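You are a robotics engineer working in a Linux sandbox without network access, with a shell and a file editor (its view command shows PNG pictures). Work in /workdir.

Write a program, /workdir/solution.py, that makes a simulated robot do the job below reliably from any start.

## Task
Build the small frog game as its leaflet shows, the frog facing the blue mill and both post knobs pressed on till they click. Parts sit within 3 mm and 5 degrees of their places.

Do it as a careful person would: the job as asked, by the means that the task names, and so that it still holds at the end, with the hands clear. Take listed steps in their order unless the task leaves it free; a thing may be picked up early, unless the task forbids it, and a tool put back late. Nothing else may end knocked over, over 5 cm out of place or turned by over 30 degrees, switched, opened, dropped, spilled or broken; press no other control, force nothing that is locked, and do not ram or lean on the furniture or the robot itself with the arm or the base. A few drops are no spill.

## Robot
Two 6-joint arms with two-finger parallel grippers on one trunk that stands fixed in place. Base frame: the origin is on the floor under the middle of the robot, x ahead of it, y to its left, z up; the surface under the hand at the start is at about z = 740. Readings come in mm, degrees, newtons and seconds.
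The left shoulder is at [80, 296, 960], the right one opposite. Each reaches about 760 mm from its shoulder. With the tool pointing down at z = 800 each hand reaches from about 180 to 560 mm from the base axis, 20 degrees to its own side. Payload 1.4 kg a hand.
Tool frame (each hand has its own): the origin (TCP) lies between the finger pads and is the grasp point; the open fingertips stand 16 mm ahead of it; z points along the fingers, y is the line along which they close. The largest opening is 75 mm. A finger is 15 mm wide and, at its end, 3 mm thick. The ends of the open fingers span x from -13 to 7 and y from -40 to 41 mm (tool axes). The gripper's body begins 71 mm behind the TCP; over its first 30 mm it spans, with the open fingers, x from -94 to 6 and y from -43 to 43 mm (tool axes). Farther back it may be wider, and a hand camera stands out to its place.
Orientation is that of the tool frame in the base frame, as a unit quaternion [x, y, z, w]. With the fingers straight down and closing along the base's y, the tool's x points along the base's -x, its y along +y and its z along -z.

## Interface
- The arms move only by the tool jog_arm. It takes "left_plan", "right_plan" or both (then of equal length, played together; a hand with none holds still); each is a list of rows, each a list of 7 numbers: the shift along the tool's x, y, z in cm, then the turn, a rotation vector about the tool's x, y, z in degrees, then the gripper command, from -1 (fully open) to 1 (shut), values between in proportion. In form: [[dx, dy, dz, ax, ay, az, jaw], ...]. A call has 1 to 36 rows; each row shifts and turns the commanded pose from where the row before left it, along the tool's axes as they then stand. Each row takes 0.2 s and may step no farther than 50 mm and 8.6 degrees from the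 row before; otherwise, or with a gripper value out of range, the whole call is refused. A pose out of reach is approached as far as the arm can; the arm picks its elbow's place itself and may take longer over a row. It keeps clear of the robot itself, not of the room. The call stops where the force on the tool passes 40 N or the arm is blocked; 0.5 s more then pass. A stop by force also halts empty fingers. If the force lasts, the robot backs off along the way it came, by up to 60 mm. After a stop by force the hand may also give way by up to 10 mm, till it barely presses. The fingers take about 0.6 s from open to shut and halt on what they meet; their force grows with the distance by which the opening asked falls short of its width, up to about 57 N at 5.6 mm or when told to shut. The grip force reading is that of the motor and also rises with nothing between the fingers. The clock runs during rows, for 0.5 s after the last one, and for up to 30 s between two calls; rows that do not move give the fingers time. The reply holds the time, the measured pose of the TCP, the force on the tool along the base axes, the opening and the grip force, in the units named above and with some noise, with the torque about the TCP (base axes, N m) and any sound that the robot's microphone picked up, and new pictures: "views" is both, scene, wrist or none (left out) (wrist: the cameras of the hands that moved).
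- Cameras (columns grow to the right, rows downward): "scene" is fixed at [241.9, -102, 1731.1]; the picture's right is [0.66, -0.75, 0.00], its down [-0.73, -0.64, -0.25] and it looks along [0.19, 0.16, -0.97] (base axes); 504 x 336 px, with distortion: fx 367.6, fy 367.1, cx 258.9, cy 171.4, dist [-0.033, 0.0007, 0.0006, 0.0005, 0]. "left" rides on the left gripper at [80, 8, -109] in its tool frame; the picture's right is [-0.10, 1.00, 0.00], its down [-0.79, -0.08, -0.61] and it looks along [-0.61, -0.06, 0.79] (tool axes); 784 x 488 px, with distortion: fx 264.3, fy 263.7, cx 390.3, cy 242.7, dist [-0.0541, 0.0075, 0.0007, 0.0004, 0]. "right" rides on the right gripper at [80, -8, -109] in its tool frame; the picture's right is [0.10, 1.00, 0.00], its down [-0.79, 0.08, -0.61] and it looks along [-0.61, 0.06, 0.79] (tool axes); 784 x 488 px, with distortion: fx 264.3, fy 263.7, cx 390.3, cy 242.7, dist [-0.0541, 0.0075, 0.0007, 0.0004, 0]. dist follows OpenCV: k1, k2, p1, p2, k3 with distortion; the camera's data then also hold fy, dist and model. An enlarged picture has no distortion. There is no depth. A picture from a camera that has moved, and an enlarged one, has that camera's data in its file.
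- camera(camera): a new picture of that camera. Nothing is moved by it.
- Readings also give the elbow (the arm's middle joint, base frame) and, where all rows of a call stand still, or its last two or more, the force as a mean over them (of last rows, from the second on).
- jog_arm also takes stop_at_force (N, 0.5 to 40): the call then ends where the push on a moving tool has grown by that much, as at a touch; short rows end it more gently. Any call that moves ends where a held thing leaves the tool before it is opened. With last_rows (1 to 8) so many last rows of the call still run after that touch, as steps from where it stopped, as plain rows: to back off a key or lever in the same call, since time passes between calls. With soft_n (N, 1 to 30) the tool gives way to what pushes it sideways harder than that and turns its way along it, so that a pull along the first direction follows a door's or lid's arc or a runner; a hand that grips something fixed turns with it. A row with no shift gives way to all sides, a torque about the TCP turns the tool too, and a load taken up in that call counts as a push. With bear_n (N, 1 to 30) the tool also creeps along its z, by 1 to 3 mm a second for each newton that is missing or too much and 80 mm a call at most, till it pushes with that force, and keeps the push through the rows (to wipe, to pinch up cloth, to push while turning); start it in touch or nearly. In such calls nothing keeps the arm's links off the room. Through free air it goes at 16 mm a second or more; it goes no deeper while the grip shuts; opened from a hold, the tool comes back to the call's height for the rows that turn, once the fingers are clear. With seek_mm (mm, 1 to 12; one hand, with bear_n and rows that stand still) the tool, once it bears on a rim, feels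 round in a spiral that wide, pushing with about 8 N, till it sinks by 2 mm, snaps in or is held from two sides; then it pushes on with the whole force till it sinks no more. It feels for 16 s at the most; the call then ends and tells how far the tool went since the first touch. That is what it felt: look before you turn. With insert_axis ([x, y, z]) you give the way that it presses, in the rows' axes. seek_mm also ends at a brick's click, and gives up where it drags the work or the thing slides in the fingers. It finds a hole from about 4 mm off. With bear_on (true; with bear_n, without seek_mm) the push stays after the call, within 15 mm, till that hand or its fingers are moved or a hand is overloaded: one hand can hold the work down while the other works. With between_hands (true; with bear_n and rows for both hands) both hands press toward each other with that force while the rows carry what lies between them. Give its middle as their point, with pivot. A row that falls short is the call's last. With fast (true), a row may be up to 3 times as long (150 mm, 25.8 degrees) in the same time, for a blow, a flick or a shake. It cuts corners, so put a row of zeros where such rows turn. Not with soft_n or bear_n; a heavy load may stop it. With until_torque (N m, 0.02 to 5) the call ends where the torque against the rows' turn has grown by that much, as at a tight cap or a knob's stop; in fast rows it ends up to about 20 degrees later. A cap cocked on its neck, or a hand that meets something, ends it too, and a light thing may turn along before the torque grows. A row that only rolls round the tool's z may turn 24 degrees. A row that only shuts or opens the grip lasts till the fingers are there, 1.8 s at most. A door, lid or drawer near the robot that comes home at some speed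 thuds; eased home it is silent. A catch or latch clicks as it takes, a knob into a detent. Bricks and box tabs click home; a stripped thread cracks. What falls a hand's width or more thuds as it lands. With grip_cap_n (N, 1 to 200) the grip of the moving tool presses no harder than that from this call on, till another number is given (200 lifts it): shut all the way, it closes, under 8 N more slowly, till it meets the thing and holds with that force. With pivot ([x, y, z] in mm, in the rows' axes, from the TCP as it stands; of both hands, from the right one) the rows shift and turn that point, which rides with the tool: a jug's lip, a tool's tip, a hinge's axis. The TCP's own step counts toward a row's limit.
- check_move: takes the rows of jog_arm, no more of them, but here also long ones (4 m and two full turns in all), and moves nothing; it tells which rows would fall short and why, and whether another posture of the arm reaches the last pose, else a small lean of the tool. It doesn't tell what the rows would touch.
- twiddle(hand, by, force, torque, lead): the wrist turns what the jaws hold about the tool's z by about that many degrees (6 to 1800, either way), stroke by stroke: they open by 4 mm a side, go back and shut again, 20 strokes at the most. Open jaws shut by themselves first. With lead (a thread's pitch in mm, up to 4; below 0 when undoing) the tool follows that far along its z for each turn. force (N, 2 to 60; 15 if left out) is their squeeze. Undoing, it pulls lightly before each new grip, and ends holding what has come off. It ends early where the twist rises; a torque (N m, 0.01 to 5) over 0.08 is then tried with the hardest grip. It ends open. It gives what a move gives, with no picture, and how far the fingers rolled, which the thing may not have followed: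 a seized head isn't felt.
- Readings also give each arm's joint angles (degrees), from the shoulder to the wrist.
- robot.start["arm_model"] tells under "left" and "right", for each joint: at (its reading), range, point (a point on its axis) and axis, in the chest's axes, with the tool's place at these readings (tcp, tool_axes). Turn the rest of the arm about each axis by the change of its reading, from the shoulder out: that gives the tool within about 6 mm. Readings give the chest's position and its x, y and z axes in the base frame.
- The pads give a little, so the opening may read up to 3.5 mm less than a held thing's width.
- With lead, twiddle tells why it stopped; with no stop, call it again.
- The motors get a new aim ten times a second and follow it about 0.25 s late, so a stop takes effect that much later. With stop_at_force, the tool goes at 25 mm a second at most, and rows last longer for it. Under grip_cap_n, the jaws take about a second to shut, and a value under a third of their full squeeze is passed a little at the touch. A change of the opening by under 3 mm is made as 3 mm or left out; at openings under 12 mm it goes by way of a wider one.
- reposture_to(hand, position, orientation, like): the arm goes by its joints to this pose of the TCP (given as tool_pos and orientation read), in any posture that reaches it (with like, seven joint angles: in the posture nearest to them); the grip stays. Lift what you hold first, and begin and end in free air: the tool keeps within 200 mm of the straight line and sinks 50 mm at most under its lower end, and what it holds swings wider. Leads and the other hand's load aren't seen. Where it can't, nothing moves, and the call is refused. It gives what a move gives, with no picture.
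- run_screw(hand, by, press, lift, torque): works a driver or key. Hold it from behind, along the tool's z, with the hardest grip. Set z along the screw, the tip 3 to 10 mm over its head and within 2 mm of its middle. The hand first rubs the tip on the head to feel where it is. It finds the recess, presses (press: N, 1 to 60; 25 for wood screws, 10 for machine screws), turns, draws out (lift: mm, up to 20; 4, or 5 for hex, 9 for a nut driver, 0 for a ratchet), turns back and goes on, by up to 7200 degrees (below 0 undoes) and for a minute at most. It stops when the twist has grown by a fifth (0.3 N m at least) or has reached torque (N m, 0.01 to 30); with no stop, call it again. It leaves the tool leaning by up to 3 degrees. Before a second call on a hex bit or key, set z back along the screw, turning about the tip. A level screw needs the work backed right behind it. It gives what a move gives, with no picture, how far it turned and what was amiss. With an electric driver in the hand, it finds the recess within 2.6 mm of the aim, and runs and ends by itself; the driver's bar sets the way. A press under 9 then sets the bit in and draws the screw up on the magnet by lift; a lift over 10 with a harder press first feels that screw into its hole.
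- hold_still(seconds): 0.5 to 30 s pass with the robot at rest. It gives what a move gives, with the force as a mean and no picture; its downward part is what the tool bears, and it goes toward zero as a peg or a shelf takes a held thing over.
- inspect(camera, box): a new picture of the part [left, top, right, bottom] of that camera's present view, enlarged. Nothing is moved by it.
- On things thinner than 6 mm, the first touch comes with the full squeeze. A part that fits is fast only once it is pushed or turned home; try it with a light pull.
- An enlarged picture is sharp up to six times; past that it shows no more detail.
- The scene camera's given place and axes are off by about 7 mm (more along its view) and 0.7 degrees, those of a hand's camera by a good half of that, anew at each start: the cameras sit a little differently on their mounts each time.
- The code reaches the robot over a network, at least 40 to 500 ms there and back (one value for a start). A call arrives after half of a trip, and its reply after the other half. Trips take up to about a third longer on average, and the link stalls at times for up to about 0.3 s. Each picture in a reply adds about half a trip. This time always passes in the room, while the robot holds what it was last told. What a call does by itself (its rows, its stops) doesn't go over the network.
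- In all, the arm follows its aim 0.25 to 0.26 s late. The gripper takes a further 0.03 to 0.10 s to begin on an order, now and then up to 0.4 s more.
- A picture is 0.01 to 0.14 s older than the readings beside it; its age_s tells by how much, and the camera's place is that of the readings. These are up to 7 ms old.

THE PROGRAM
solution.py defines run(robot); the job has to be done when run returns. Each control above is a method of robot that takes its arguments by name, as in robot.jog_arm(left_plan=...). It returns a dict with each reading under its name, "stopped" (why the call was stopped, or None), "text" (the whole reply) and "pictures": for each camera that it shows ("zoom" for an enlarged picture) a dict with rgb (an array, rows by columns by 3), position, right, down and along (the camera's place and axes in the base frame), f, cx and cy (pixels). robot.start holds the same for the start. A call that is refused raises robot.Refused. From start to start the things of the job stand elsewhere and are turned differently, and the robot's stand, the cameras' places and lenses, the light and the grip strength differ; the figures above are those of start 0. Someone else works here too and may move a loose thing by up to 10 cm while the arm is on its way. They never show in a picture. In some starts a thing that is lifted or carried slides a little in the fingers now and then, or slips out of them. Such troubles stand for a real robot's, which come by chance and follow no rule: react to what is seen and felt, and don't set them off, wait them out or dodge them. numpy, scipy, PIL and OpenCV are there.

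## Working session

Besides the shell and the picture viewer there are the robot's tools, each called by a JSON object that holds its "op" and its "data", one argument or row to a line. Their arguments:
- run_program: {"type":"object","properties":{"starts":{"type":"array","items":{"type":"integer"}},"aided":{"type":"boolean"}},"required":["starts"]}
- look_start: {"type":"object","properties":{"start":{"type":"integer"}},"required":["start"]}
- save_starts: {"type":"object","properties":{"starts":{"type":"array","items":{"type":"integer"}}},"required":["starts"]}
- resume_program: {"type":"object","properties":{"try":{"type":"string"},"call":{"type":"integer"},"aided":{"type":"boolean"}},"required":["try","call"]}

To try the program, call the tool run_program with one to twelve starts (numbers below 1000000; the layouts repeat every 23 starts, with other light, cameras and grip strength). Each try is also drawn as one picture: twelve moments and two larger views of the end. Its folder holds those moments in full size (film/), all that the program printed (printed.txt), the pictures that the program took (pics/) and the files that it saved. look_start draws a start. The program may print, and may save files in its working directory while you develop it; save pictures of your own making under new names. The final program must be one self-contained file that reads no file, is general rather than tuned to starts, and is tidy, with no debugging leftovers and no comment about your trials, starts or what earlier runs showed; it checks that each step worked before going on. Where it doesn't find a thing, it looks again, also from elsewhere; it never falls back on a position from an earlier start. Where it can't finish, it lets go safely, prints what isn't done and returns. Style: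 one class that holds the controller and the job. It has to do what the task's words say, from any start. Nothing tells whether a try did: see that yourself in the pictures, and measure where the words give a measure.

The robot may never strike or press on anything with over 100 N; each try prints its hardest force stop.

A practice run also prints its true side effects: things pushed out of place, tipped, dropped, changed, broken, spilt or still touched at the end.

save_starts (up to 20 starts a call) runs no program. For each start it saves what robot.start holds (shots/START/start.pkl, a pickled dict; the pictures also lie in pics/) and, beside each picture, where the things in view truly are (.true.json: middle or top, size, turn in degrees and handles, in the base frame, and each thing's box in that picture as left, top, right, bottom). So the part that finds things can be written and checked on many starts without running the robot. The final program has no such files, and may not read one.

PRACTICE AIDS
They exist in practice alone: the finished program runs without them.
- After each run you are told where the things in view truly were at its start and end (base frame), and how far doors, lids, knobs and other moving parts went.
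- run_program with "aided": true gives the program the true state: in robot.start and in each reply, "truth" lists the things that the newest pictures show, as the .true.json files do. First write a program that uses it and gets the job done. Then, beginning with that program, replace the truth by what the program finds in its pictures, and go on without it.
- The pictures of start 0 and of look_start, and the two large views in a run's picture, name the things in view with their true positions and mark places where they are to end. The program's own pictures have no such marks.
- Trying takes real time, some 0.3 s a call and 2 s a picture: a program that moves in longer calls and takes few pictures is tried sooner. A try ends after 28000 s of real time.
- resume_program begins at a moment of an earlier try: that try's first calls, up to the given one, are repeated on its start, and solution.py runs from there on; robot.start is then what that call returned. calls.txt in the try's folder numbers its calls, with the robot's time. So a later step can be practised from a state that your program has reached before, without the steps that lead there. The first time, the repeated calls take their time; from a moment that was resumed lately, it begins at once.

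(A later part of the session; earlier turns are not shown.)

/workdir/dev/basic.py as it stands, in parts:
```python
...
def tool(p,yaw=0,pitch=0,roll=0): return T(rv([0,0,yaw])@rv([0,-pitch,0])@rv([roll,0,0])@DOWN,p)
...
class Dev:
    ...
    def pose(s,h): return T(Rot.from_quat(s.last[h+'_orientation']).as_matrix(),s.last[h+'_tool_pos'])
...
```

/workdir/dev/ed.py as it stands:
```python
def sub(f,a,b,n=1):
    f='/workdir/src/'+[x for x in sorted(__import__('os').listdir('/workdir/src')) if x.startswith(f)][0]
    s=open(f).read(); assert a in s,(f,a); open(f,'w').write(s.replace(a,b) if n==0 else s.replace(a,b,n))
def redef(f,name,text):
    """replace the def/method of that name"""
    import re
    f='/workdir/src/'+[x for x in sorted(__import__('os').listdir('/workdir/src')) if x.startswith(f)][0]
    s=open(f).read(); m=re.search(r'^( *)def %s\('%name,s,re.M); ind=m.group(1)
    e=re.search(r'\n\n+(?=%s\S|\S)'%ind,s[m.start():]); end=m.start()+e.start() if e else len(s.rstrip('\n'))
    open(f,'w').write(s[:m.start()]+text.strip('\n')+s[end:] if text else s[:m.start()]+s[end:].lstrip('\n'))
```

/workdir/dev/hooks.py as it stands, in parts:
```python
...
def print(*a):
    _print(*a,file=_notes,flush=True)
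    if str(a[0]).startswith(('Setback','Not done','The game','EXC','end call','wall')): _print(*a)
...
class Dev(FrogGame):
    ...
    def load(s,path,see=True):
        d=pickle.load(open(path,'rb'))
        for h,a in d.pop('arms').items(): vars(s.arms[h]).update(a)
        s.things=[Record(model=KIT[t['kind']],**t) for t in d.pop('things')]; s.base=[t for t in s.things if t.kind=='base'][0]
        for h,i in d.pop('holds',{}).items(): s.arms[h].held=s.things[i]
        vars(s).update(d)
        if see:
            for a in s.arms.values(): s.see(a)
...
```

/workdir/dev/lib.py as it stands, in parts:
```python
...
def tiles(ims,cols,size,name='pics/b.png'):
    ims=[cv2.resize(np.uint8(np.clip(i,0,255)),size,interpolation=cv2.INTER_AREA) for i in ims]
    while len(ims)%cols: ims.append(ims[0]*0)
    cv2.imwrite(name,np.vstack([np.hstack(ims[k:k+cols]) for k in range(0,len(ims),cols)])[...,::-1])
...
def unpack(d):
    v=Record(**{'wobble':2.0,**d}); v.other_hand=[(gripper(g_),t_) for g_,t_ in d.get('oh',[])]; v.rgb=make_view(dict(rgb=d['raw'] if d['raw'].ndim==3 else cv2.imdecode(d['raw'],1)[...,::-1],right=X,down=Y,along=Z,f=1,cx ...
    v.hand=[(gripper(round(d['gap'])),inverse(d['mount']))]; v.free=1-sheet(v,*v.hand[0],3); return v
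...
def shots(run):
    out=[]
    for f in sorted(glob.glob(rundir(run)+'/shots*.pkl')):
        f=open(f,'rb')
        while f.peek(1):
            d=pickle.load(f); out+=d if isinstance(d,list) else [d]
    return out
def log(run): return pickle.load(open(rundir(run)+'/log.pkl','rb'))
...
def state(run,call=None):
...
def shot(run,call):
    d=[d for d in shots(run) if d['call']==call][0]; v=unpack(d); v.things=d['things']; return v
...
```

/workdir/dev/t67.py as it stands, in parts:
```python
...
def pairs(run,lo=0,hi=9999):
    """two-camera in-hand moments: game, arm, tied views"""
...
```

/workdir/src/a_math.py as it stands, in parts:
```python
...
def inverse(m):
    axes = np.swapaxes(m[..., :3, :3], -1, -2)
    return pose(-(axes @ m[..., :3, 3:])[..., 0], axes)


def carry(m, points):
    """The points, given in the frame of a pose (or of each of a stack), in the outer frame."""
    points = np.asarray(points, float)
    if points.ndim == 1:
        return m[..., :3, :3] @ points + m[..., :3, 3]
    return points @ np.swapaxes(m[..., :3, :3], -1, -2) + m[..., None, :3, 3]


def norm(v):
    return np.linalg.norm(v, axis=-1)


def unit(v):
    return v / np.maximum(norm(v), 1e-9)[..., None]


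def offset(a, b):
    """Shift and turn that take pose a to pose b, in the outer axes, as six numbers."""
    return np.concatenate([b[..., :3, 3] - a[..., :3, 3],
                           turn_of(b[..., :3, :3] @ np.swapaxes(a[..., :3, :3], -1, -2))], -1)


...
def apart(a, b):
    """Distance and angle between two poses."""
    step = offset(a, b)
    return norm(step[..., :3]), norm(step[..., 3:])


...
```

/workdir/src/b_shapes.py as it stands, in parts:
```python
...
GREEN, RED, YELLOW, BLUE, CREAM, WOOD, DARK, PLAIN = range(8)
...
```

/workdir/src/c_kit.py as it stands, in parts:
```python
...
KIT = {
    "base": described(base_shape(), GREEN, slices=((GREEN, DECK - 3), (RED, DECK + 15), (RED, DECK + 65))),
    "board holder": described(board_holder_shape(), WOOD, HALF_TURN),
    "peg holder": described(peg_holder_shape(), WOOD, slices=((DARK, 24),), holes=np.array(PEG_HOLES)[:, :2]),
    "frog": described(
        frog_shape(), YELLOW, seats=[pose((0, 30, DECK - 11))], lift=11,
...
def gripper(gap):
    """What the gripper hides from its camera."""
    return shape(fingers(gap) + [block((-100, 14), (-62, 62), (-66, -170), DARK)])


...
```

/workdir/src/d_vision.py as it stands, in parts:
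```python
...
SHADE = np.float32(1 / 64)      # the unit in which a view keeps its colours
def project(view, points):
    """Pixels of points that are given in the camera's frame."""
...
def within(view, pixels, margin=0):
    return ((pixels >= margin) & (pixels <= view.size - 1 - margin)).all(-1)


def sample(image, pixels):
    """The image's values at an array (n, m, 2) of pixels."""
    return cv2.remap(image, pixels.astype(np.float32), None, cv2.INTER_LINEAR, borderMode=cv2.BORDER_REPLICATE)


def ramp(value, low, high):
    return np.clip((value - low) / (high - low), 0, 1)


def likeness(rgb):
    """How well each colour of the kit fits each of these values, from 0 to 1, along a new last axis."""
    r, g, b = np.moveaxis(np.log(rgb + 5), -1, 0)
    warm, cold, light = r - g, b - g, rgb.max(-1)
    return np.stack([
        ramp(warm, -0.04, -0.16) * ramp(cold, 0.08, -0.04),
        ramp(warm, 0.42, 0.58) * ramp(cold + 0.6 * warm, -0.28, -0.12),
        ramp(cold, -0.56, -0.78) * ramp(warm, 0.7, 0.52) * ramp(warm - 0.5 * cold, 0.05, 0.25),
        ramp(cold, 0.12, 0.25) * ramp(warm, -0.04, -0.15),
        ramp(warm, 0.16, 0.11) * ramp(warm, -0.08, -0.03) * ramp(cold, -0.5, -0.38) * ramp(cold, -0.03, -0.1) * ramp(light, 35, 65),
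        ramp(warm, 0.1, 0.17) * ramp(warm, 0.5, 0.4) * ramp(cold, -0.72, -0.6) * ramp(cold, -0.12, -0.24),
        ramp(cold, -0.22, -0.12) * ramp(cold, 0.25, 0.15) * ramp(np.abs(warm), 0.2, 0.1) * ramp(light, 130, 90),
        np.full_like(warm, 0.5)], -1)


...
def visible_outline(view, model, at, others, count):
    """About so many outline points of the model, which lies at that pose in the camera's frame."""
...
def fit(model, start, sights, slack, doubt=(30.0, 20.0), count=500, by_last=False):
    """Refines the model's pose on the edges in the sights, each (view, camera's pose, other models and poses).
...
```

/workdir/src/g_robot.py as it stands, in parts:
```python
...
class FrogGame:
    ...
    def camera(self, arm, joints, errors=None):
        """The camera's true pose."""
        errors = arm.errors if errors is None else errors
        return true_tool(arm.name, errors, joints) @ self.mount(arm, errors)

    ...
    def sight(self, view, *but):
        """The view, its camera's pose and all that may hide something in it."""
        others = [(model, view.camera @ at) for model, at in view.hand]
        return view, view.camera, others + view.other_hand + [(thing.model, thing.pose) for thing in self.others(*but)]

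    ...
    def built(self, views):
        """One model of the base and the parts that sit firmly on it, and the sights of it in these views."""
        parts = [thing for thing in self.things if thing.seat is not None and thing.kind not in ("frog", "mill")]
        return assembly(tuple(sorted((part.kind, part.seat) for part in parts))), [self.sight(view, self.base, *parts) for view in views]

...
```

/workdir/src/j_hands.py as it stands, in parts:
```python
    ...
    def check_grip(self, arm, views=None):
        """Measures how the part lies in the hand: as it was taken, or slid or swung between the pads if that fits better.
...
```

View /workdir/pics/b.png

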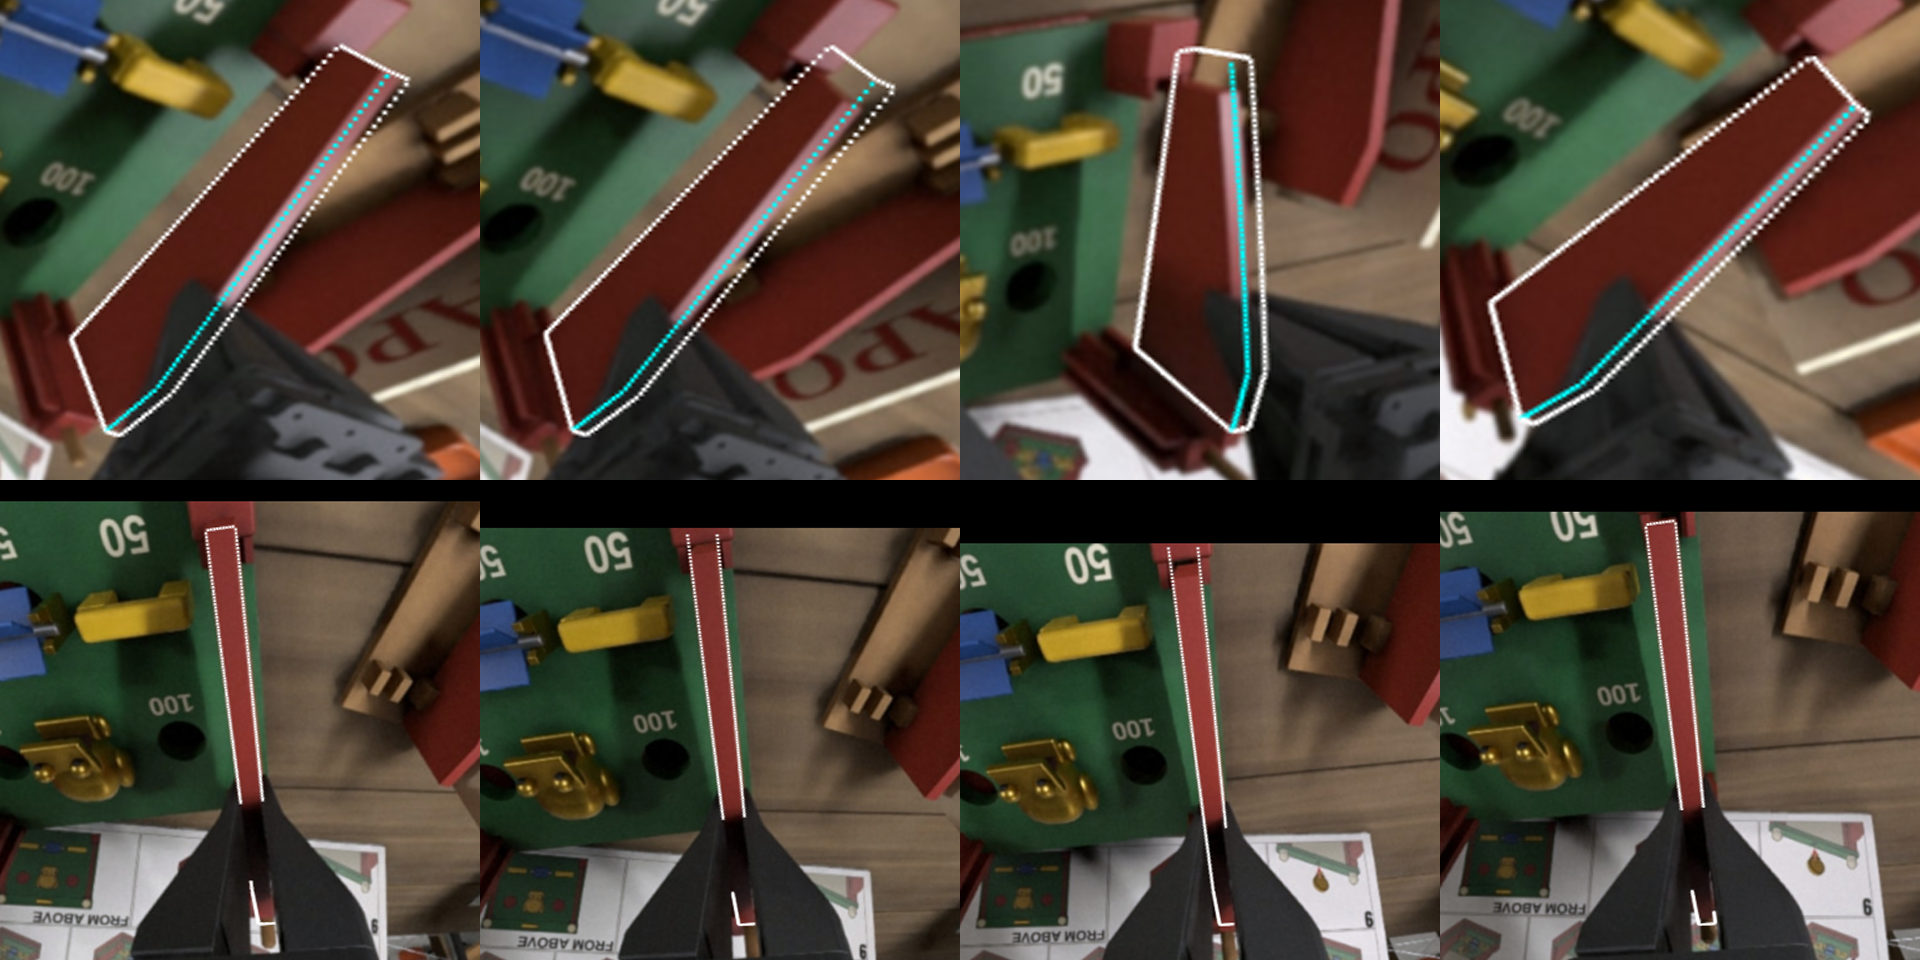

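```bash
cd /workdir && export OMP_NUM_THREADS=1 && sed -n 1,20p src/c_kit.py && sed -n 100,140p src/c_kit.py && python3 -c "
import json,glob
d=json.load(open(glob.glob('shots/21/pics/*scene*.true.json')[0]))
for t in (d if isinstance(d,list) else d.get('things',d)):
    if 'board' in str(t)[:60]: print(t)
" && cat > dev/t77.py <<'E'
exec(open('dev/t67.py').read().rsplit("if __name",1)[0])
ims=[]
for a in sys.argv[1:]:
  run,c=a.split(':')
  for c,g,arm,V,base in pairs(run,int(c),int(c)):
    th=arm.held; m=th.model; tool=g.tool(arm); at=tool@arm.guesses[0]; w=V[0]
    bm,_=g.built([w])
    items=[(m,inverse(w.camera)@at),(bm,inverse(w.camera)@base),(gripper(7),inverse(w.camera)@tool)]
    u=project(w,carry(items[0][1],m.corners)); cc=(u.min(0)+u.max(0))/2; h=(u.max(0)-u.min(0)).max()/2*1.3; size=900; s=size/2/h
    im=cv2.warpAffine(np.uint8(np.clip(w.rgb*SHADE*1.5,0,255)),np.array([[s,0,size/2-s*cc[0]],[0,s,size/2-s*cc[1]]]),(size,size),flags=cv2.INTER_CUBIC); im2=im.copy()
    for mm,p in items:
        l=visible_outline(w,mm,p,[(x,y) for x,y in items if y is not p],1500)
        for (x,y),k in zip((project(w,l.points)-cc)*s+size/2,l.kind): cv2.circle(im2,(int(x*16),int(y*16)),16,[(0,255,255),(255,255,255),(255,128,255)][k],-1,cv2.LINE_AA,4)
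    ims+=[im,im2]
tiles(ims,2,(900,900))
E
python3 dev/t77.py 041_start113:320
```

```text
# ---------------------------------------------------------------- the kit
# A model stands on z = 0. The base's x runs along its width and its tall posts are at +y.

TABLE, DECK, RAIL = 740.0, 44.0, 134.0
HALF_TURN = [np.eye(4), spin(180 * Z)]
PEG_HOLES = [(0, 5, 15.2), (0, 75, 11.2)] + [(x, y, 9.2) for x in (-17, 17) for y in (-98, -53)]
ROUND_HOLES = ((0, -50), (-58, 30), (58, 30))
SLOTS = [(kind, pose((0, y, 10))) for kind, y in (("side board", -38), ("side board", 0), ("back board", 38))]


def peg(x, half, top):
    return convex([(x + a * w, b * w, z) for a in (-1, 1) for b in (-1, 1)
                   for w, z in ((half - 1.9, 0), (half, 2), (half, top))], YELLOW)


def slot_wall(middle, side, gap, width, top):
    """Section of one wall of a slot in the base, with its lead-in at the top."""
    return [(middle + side * a, z) for a, z in
            ((gap, DECK), (gap + width, DECK), (gap + width, top), (gap + 2, top), (gap, top - 3))]

KIT = {
    "base": described(base_shape(), GREEN, slices=((GREEN, DECK - 3), (RED, DECK + 15), (RED, DECK + 65))),
    "board holder": described(board_holder_shape(), WOOD, HALF_TURN),
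    "peg holder": described(peg_holder_shape(), WOOD, slices=((DARK, 24),), holes=np.array(PEG_HOLES)[:, :2]),
    "frog": described(
        frog_shape(), YELLOW, seats=[pose((0, 30, DECK - 11))], lift=11,
        rests=[(UPRIGHT, 1), (31 * X, 2), (-157 * X, 2)] + [((6, s * 36, 0), 1.5) for s in (1, -1)] + [(s * 111 * Y, 2) for s in (1, -1)],
        pinches=[((0, -15, 37), X, 38.5, 0), ((0, -4, 38), X, 38.5, 0.4), ((0, 8, 20), X, 51.2, 1), ((0, -5.2, 23), Y, 55, 2),
                 ((0, 0, 21.2), Z, 42.5, 2)]),
    "mill": described(
        mill_shape(), BLUE, [half @ pose(12.7 * Z) @ spin(a * X) @ pose(-12.7 * Z) for half in HALF_TURN for a in (0, 90, 180, 270)],
        seats=[pose((0, -50, DECK + 22.5 - 12.7))], plays=(0 * X, 45 * X), lift=9, rests=[(UPRIGHT, 0)],
        pinches=[((0, 0, 12.7), X, 54, 0), ((0, 8.5, 21.2), turn(45 * X) @ Z, 2, 0.8)], touchy=[((0, 0, 24), Y, 25.4, 0.8)]),
    "bridge": described(
        bridge_shape(), YELLOW, HALF_TURN, seats=[pose((x, -50, DECK - 11.4)) for x in (58, -58)], lift=11.4,
        rests=[(UPRIGHT, 2.5), (90 * X, 0), (180 * X, 0.7), (90 * Y, 1.5)], twins=(180 * X, 90 * Y, -90 * Y),
        pinches=[((0, 0, 35), Y, 12, 0), ((16, 0, 30), Y, 12, 0.3), ((0, 0, 30), X, 46, 0.2), ((0, 3, 30), X, 46, 0.5),
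                 ((17, 0, 19), X, 12, 0.8), ((0, 0, 35.7), Z, 8.5, 0.8), ((17, 0, 20), Z, 40, 2)]),
    "side board": described(
        shape([prism([(-72, 0), (72, 0), (72, 70), (42, 70), (-72, 30)], 1, (-4, 4), RED, 0.2)], spacing=5), RED,
        seats=[pose((x, 0, DECK), turn(90 * Z)) for x in (99, -99)], lift=30, rests=[(UPRIGHT, 1)], glancing=9,
        pinches=[((x, 0, min(45 + 0.35 * x, 58)), Y, 8, abs(x - 10) / 60) for x in (-45, -25, -5, 15, 35, 55)]),
    "back board": described(
        shape([block((-87, 87), (-4, 4), (0, 89), CREAM, 0.5)], spacing=5), CREAM, HALF_TURN,
        seats=[pose((0, 84, DECK))], lift=90, rests=[(UPRIGHT, 1.5)],
        pinches=[((x, 0, 78), Y, 8, abs(x) / 60) for x in (0, 25, 45, 60, 72)]),
    "rail": described(
        rail_shape(), GREEN, HALF_TURN, slices=((GREEN, 10),), seats=[pose((0, 84, RAIL))], lift=23, rests=[(UPRIGHT, 0)],
        pinches=[((x, 0, 8), Y, 24, abs(x) / 45) for x in (0, 25, 50, 75)]),
    "knob": described(
        knob_shape(), CREAM, [spin(a * Z) for a in range(0, 360, 20)], seats=[pose((x, 84, RAIL + 13)) for x in (99, -99)], lift=10,
        rests=[(UPRIGHT, 0), (90 * X, 9)], pinches=[((0, 0, 14), X, 22.3, 0)]),
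    "sun": described(
        sun_shape(), YELLOW, HALF_TURN, seats=[pose((0, 84, RAIL + 13 - 11.4))], lift=11.4,
        rests=[(UPRIGHT, 2), (92 * X, 0.3)], twins=[a * Y for a in range(30, 360, 30)], hub=(0, 0, 32.9),
        pinches=[((0, 0, 37), Y, 10.2, 0), ((0, 0, 6), X, 10, 1.5), ((0, 0, 26.4), Z, 52.9, 2)]
        + [((0, 0, 32.9), turn(a * Y) @ X, 40, 0.3 + abs(a) / 50) for a in range(0, 46, 15)]),
}
BOARDS = described(together([(KIT[kind], slot) for kind, slot in SLOTS]), RED, slices=((RED, 36), (RED, 60), (CREAM, 92)))
ORDER = ("frog", "mill", "bridge", "bridge", "side board", "side board", "back board", "rail", "knob", "knob", "sun")

{'name': 'sloping side board', 'centre': [391.0, 168.0, 785.0], 'size': [144.0, 8.0, 70.0], 'yaw': -13.0, 'tilt': 0, 'foot_top_z': [750.0, 820.0], 'box': [199, 204, 250, 240]}
{'name': 'sloping side board', 'centre': [399.0, 205.0, 785.0], 'size': [144.0, 8.0, 70.0], 'yaw': -13.0, 'tilt': 0, 'foot_top_z': [750.0, 820.0], 'box': [192, 213, 242, 251]}
{'name': 'lettered back board', 'centre': [408.0, 242.0, 794.0], 'size': [174.0, 8.0, 89.0], 'yaw': -13.0, 'tilt': 0, 'foot_top_z': [750.0, 839.0], 'box': [178, 217, 240, 264]}
{'name': 'board holder', 'centre': [399.0, 205.0, 754.0], 'size': [150.0, 104.0, 28.0], 'yaw': -13.0, 'tilt': 0, 'foot_top_z': [740.0, 768.0], 'box': [184, 233, 252, 268]}
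```

View /workdir/pics/b.png

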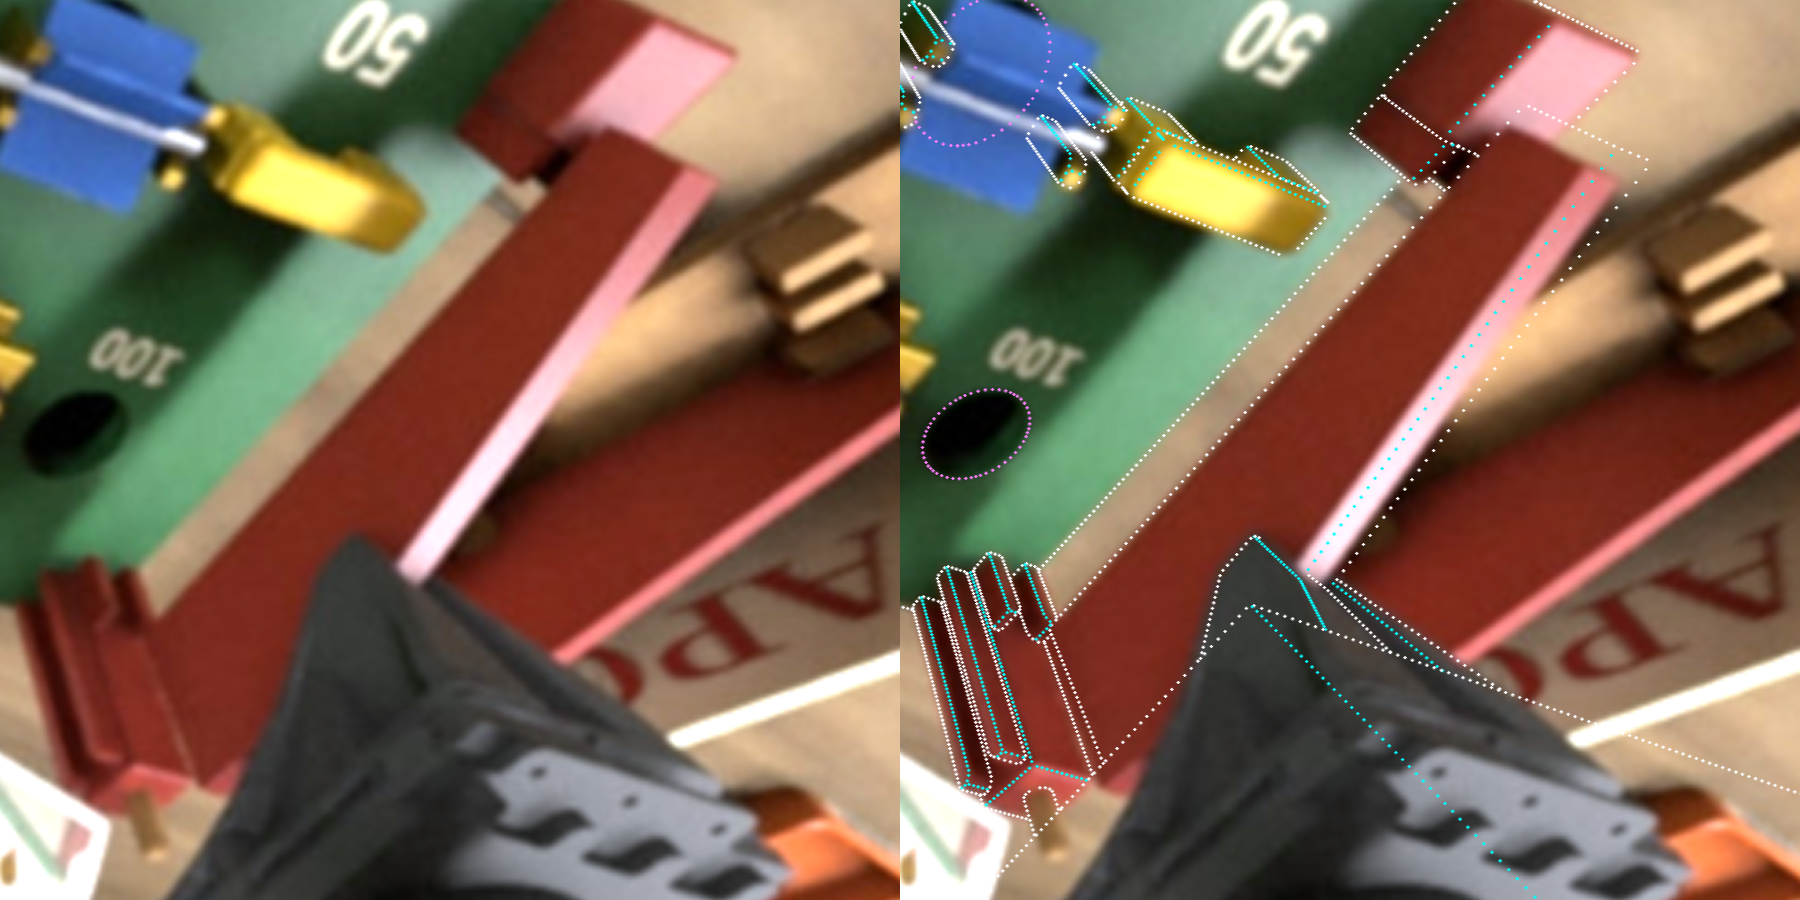

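```bash
cd /workdir && export OMP_NUM_THREADS=1 && cat > dev/t78.py <<'E'
exec(open('dev/lib.py').read())
def pink(rgb):
    r,g,b=np.moveaxis(np.log(rgb+5),-1,0); warm,cold=r-g,b-g
    return ramp(warm,0.12,0.22)*ramp(cold+0.25*warm,-0.05,0.02)*ramp(rgb.max(-1),80,120)
v=shot('041_start113',321)
ims=[]
for run in sys.argv[1:]:
    S=shots(run); best=[]
    for d in [d for d in S if d['dist'] is not None][2::4]:
        v=unpack(d); rgb=v.rgb[::2,::2]*SHADE; p=np.maximum(pink(rgb)-likeness(rgb)[...,RED],0); best.append((p.mean(),d['call'],rgb,p))
    best.sort(key=lambda b:-b[0]); print(run,[(round(100*b[0],1),b[1]) for b in best[:3]],round(100*np.median([b[0] for b in best]),2))
    _,_,rgb,p=best[0]; ims+=[rgb,rgb*(1-p[...,None])+p[...,None]*np.array([0,255,255])]
tiles(ims,4,(392,244))
E
python3 dev/t78.py $(ls -d runs/041_* runs/040_* | cut -d/ -f2)
```

```text
040_start68 [(np.float32(1.9), 425), (np.float32(1.6), 151), (np.float32(1.5), 544)] 0.46
040_start71 [(np.float32(1.7), 393), (np.float32(0.7), 520), (np.float32(0.7), 139)] 0.32
040_start74 [(np.float32(1.5), 529), (np.float32(1.4), 507), (np.float32(1.4), 478)] 0.51
040_start77 [(np.float32(1.0), 425), (np.float32(0.9), 570), (np.float32(0.9), 488)] 0.43
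040_start80 [(np.float32(1.3), 44), (np.float32(1.0), 578), (np.float32(1.0), 414)] 0.35
040_start81 [(np.float32(1.2), 603), (np.float32(1.0), 200), (np.float32(1.0), 44)] 0.27
040_start84 [(np.float32(1.5), 653), (np.float32(1.4), 551), (np.float32(1.0), 582)] 0.41
040_start91 [(np.float32(1.5), 625), (np.float32(1.3), 481), (np.float32(1.0), 504)] 0.37
041_start102 [(np.float32(1.3), 292), (np.float32(1.2), 306), (np.float32(1.1), 235)] 0.37
041_start103 [(np.float32(0.8), 337), (np.float32(0.8), 468), (np.float32(0.7), 135)] 0.34
041_start105 [(np.float32(0.8), 19), (np.float32(0.6), 44), (np.float32(0.5), 27)] 0.29
041_start110 [(np.float32(1.5), 313), (np.float32(1.4), 343), (np.float32(1.1), 376)] 0.29
041_start113 [(np.float32(2.1), 713), (np.float32(2.0), 681), (np.float32(1.3), 747)] 0.5
041_start114 [(np.float32(1.0), 408), (np.float32(1.0), 99), (np.float32(0.9), 524)] 0.24
041_start92 [(np.float32(1.3), 581), (np.float32(1.1), 44), (np.float32(1.0), 19)] 0.34
041_start95 [(np.float32(1.7), 319), (np.float32(1.2), 44), (np.float32(1.0), 19)] 0.34
```

View /workdir/pics/b.png

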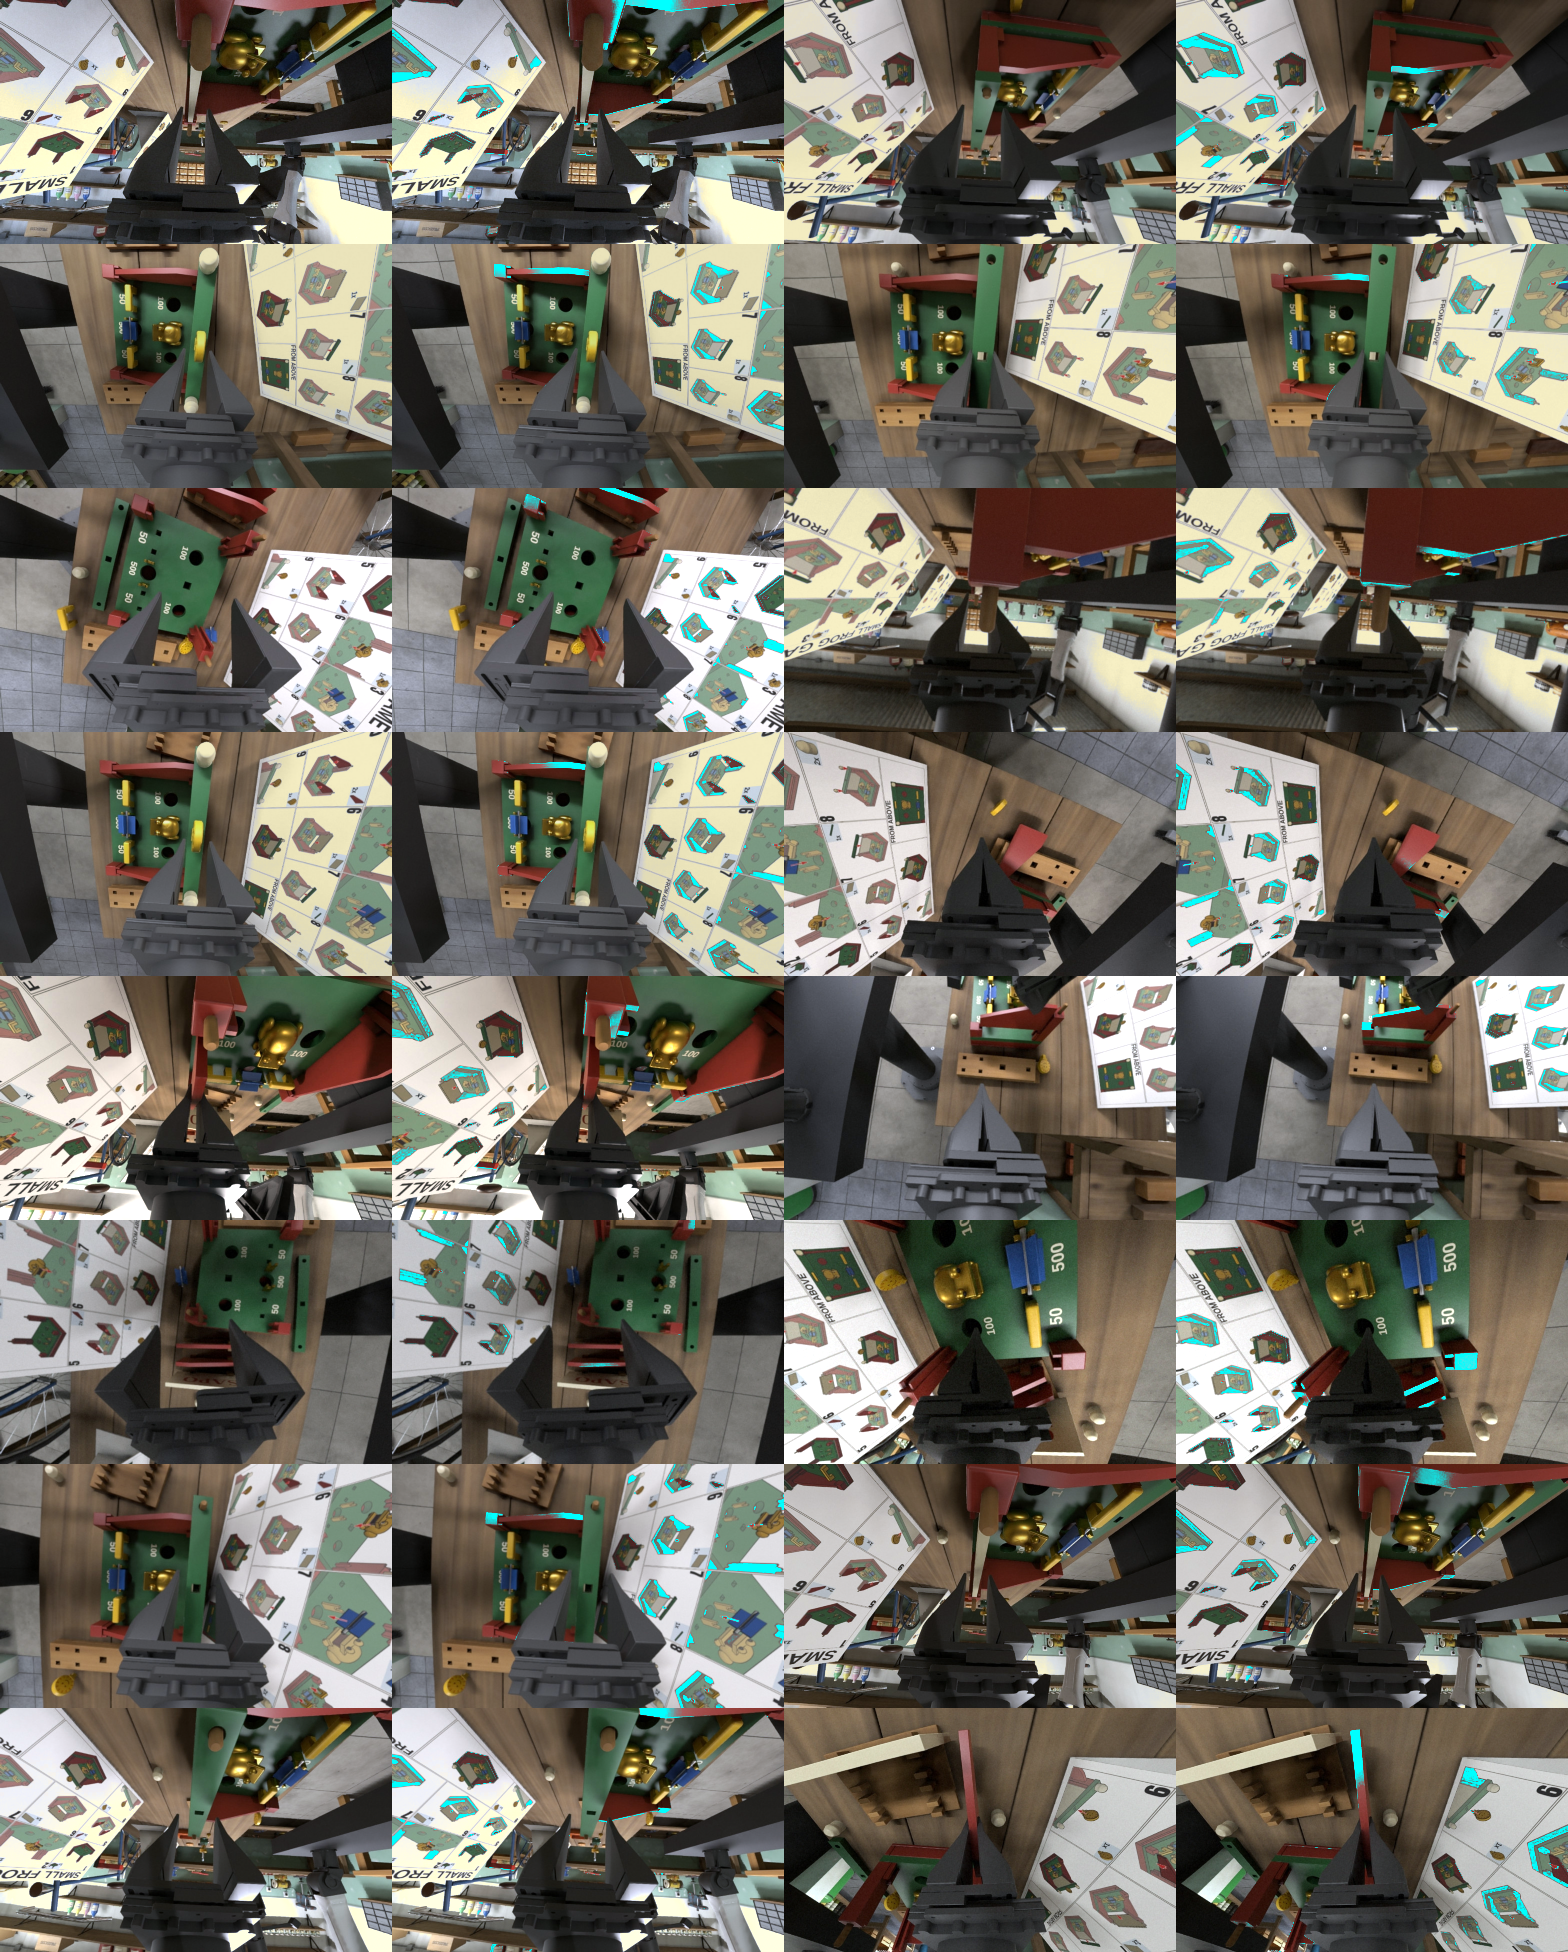

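```bash
cd /workdir && export OMP_NUM_THREADS=1 && grep -n -A12 "^def squared" src/*.py | cut -d- -f3- && cat > dev/t79.py <<'E'
exec(open('dev/t67.py').read().rsplit("if __name",1)[0])
import io,contextlib
for run in sys.argv[1:]:
  S=shots(run); out=[]; last=None
  for c,g,arm,V,base in pairs(run):
    th=arm.held; m=th.model; ss=[g.sight(v,th) for v in V]; tool=g.tool(arm); first=arm.guesses[0]
    key=first.tobytes()
    if last and last[0]==key: arm.grip,arm.guesses=last[1:]
    else: out.append('\n    '+th.kind[0])
    with contextlib.redirect_stdout(io.StringIO()): g.check_grip(arm,V)
    last=(key,arm.grip,arm.guesses); sh=lambda p:'%d/%d'%tuple(100*fit(m,p,[s],1,(.3,.3),900).share for s in ss)
    o=offset(pose(10*Z),arm.grip@inverse(first)@pose(10*Z))
    out.append('%d:%s[%s]'%(c,sh(th.pose),' '.join('%.1f'%x for x in o)))
  print(run[4:],*out,flush=True)
E
python3 - <<'E'
exec(open('/workdir/dev/ed.py').read())
sub('d','''    warm, cold, light = r - g, b - g, rgb.max(-1)
''','''    warm, cold, light = r - g, b - g, rgb.max(-1)
    shining_red = ramp(warm, 0.12, 0.22) * ramp(cold + 0.25 * warm, -0.05, 0.02) * ramp(light, 80, 120)
''')
sub('d','''        ramp(warm, 0.42, 0.58) * ramp(cold + 0.6 * warm, -0.28, -0.12),''','''        np.maximum(ramp(warm, 0.42, 0.58) * ramp(cold + 0.6 * warm, -0.28, -0.12), shining_red),''')
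E
(python3 dev/t79.py 041_start113 041_start95 041_start92 > /tmp/a.txt &  python3 dev/t79.py 041_start102 041_start103 041_start105 040_start91 > /tmp/b.txt; wait; cat /tmp/a.txt /tmp/b.txt)
```

```text
src/c_kit.py:234:def squared(at, grip):
    """How a part, at that pose in the tool's frame, lies once the fingers have shut on it with that grip."""
    axis, middle = at[:3, :3] @ grip.axis, carry(at, grip.middle)
    swing = unit(np.cross(axis, np.sign(axis[1]) * Y)) * np.degrees(np.arccos(min(abs(axis[1]), 1)))
    return pose(middle * (1, 0, 1)) @ spin(swing) @ pose(-middle) @ at
start113 
    s 320:38/66[3.5 0.1 -4.3 3.0 -0.4 0.0] 326:39/68[6.1 0.1 -3.7 2.4 -0.2 -0.0] 332:37/73[6.8 0.1 -4.1 2.7 -0.3 0.1] 344:38/73[7.4 0.1 -5.2 2.6 1.1 0.2] 350:38/65[7.6 -0.0 -5.5 2.9 0.3 0.1] 356:40/69[8.3 0.1 -5.6 2.7 0.3 -0.0] 368:39/66[9.1 0.3 -6.3 2.3 -1.7 -0.0] 374:40/64[9.1 0.1 -6.3 2.6 -2.1 0.0] 380:39/64[8.8 0.2 -6.0 2.6 -2.0 -0.0] 392:38/66[8.6 0.2 -6.9 2.5 -3.5 0.0] 398:47/60[5.9 -0.2 -7.6 3.6 -4.5 0.3] 404:47/63[5.3 -0.5 -9.9 5.9 -5.2 0.7] 
    s 457:41/63[-4.0 0.1 0.3 3.2 1.1 -0.1] 463:44/73[-5.0 0.0 -0.4 3.5 0.3 -0.1] 479:41/73[-4.7 -0.2 -0.6 4.0 -1.4 0.3] 491:43/69[-4.9 -0.1 -1.6 4.0 -4.7 0.1] 503:41/68[-3.9 -0.2 -1.6 4.5 -7.2 0.4] 
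    s 539:62/49[0.1 0.3 -1.3 -2.2 0.2 -0.8] 545:58/55[0.4 0.4 -1.7 -2.8 0.0 -0.8] 
    s 578:86/77[-0.4 0.1 -0.5 -1.6 -0.4 0.2] 584:65/81[-0.1 -0.0 -0.3 -1.8 -0.5 0.4] 
    b 655:36/75[6.2 -0.9 5.5 -0.2 -0.9 -0.0] 661:70/87[0.0 -0.1 13.4 -0.9 -0.8 -0.0] 667:55/56[9.7 0.5 24.2 -1.0 -0.8 0.4]
start95 
    s 288:66/73[1.3 -0.1 -2.1 0.2 0.2 -0.4] 294:77/59[1.1 -0.4 -2.0 1.5 0.2 -0.9]
start92 
    s 345:83/78[-0.7 1.3 3.2 -2.5 -3.5 -0.0] 348:71/77[-1.1 1.2 3.3 -2.4 -3.6 0.0] 
    s 382:82/76[1.2 0.8 2.2 -1.7 -4.5 0.9] 386:64/74[0.6 0.8 3.5 -2.0 -4.7 1.1] 
    b 516:82/61[2.3 -0.2 -0.0 -1.3 -0.6 0.7] 521:67/83[2.8 0.5 -0.3 0.0 -1.2 0.6]
start102 
    s 234:88/53[1.3 -0.0 -1.6 1.6 0.3 0.0] 240:73/60[0.5 -0.0 -2.1 1.7 1.0 0.2] 
    s 292:73/67[1.0 -0.7 -2.4 1.9 -0.1 -0.5] 297:62/75[2.7 -0.5 1.4 1.9 -1.1 -1.0] 
    b 364:86/88[0.3 0.4 -2.0 0.6 0.7 0.1] 370:88/84[-0.0 0.5 -2.2 0.6 0.8 0.1]
start103 
    s 300:67/47[-0.9 0.7 -1.9 -2.0 -0.5 0.1] 306:64/57[-0.8 0.8 -2.0 -2.2 -0.5 0.1] 
    s 332:81/72[0.6 0.4 -0.7 -1.6 0.2 0.9] 336:69/69[1.0 0.4 -0.9 -2.1 0.1 1.2] 
    b 363:69/58[1.9 -0.8 -4.5 -0.6 -0.9 0.8] 369:60/63[3.2 -0.2 -5.8 -0.2 -1.0 0.4]
start105 
    s 207:47/45[-1.1 1.1 0.4 -1.4 -1.2 0.0] 210:44/45[-1.5 1.3 0.6 -1.9 -0.9 0.0] 
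    s 240:84/43[1.5 1.0 0.7 -1.8 -0.7 0.5] 246:76/48[2.1 1.1 0.5 -1.9 -0.4 0.5] 
    b 276:78/91[-0.1 0.9 -0.8 0.0 0.3 0.4]
start91 
    s 319:68/70[0.8 -0.0 -1.9 1.7 2.4 0.4] 323:66/76[1.0 -0.1 -2.2 1.8 2.4 0.5] 
    s 352:82/84[-0.9 0.2 -0.3 1.7 -0.2 0.3] 355:69/82[-0.8 0.2 -0.5 2.0 -0.2 0.2] 368:68/83[0.3 0.2 -2.1 1.5 10.9 0.2] 372:81/81[0.2 0.3 -2.6 1.5 11.3 -0.0] 383:78/82[0.2 0.3 -3.7 0.9 16.3 0.1] 388:80/79[0.4 0.3 -3.6 1.3 16.8 -0.0] 400:83/78[-0.6 0.2 -6.2 -0.3 23.1 0.1] 404:77/81[-0.0 0.2 -5.3 0.5 24.5 -0.1] 
    s 422:43/60[3.0 -0.3 3.5 3.9 8.4 -2.1] 427:72/80[15.9 -1.6 -3.1 7.4 9.3 -3.8] 436:83/67[15.9 -1.7 -5.4 7.5 15.9 -4.4] 442:78/65[15.9 -1.7 -5.7 7.2 16.2 -4.2] 447:79/66[16.0 -1.7 -5.6 7.5 16.3 -4.4] 459:83/62[15.9 -1.6 -6.4 7.2 17.8 -4.3] 476:89/34[14.0 -0.9 -9.7 6.5 24.7 -5.0] 481:78/64[14.7 -1.6 -9.2 6.1 25.8 -4.0] 
    s 503:32/35[0.9 0.6 1.6 5.7 37.3 -3.5] 509:48/1[1.6 1.2 1.5 4.8 35.9 -3.6] 523:44/10[0.0 3.4 1.3 0.6 40.2 -7.3] 529:42/9[0.6 3.1 0.9 0.9 40.3 -7.6] 539:44/9[1.2 2.9 0.6 0.8 40.4 -7.6] 552:39/7[1.3 2.9 0.3 0.7 40.4 -7.6] 557:55/24[5.3 2.6 -14.6 3.5 40.9 -11.9]
```

```bash
cd /workdir && export OMP_NUM_THREADS=1 && cat > dev/t80.py <<'E'
exec(open('dev/lib.py').read())
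# rectified pictures of seated side boards' faces
ims=[]; m=KIT['side board']; C=[]
for run in sys.argv[1:]:
    g=state(run)
    for d in [d for d in shots(run) if d['dist'] is not None][-60:]:
        base=[p for k,p in d['things'] if k=='base'][0]
        for k,p in d['things']:
            if k=='side board' and min(apart(base@s,p)[0] for s in m.seats)<0.1:
                eye=(inverse(p)@d['camera'])[:3,3]; way=unit(eye-(0,0,40)); v=Record(**d); q=carry(inverse(d['camera'])@p,m.corners)
                if within(v,project(v,q),10).all() and (project(v,q)[:,1]<300).all() and q[:,2].min()>30: C.append((abs(way[1])/norm(eye-(0,0,40)),run,d,p,base,g))
C.sort(key=lambda c:-c[0])
for _,run,d,p,base,g in C[:16:2]:
    v=unpack(d); r=fit(KIT['base'],base,[(v,v.camera,[(mm,v.camera@a) for mm,a in v.hand]+[(KIT[k],q) for k,q in d['things'] if k!='base'])],6,(20,3),1500); p=r.pose@inverse(base)@p
    s=np.sign((inverse(p)@v.camera)[1,3]); K=5
    xs,zs=np.meshgrid(np.arange(-90,90,1/K),np.arange(85,-10,-1/K)); P=np.stack([xs,0*xs+4*s,zs],-1)
    im=np.uint8(np.clip(sample(v.rgb,project(v,carry(inverse(v.camera)@p,P.reshape(-1,3))).reshape(*xs.shape,2))*SHADE*1.6,0,255)).copy()
    pts=np.array([(-72,0),(72,0),(72,70),(42,70),(-72,30)])
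    for a,b in zip(pts,np.roll(pts,1,0)):
        for t in np.linspace(0,1,int(norm(a-b)/3)): x,z=a+t*(b-a); cv2.circle(im,(int((x+90)*K),int((85-z)*K)),1,(255,255,255),-1)
    cv2.putText(im,'%s %d %.2f'%(run,d['call'],r.share),(5,20),0,.6,(255,255,255),1); ims.append(im)
tiles(ims,2,(900,475))
E
python3 dev/t80.py 041_start102 041_start103 041_start105 041_start92 041_start110
```

```text
(no output)
```

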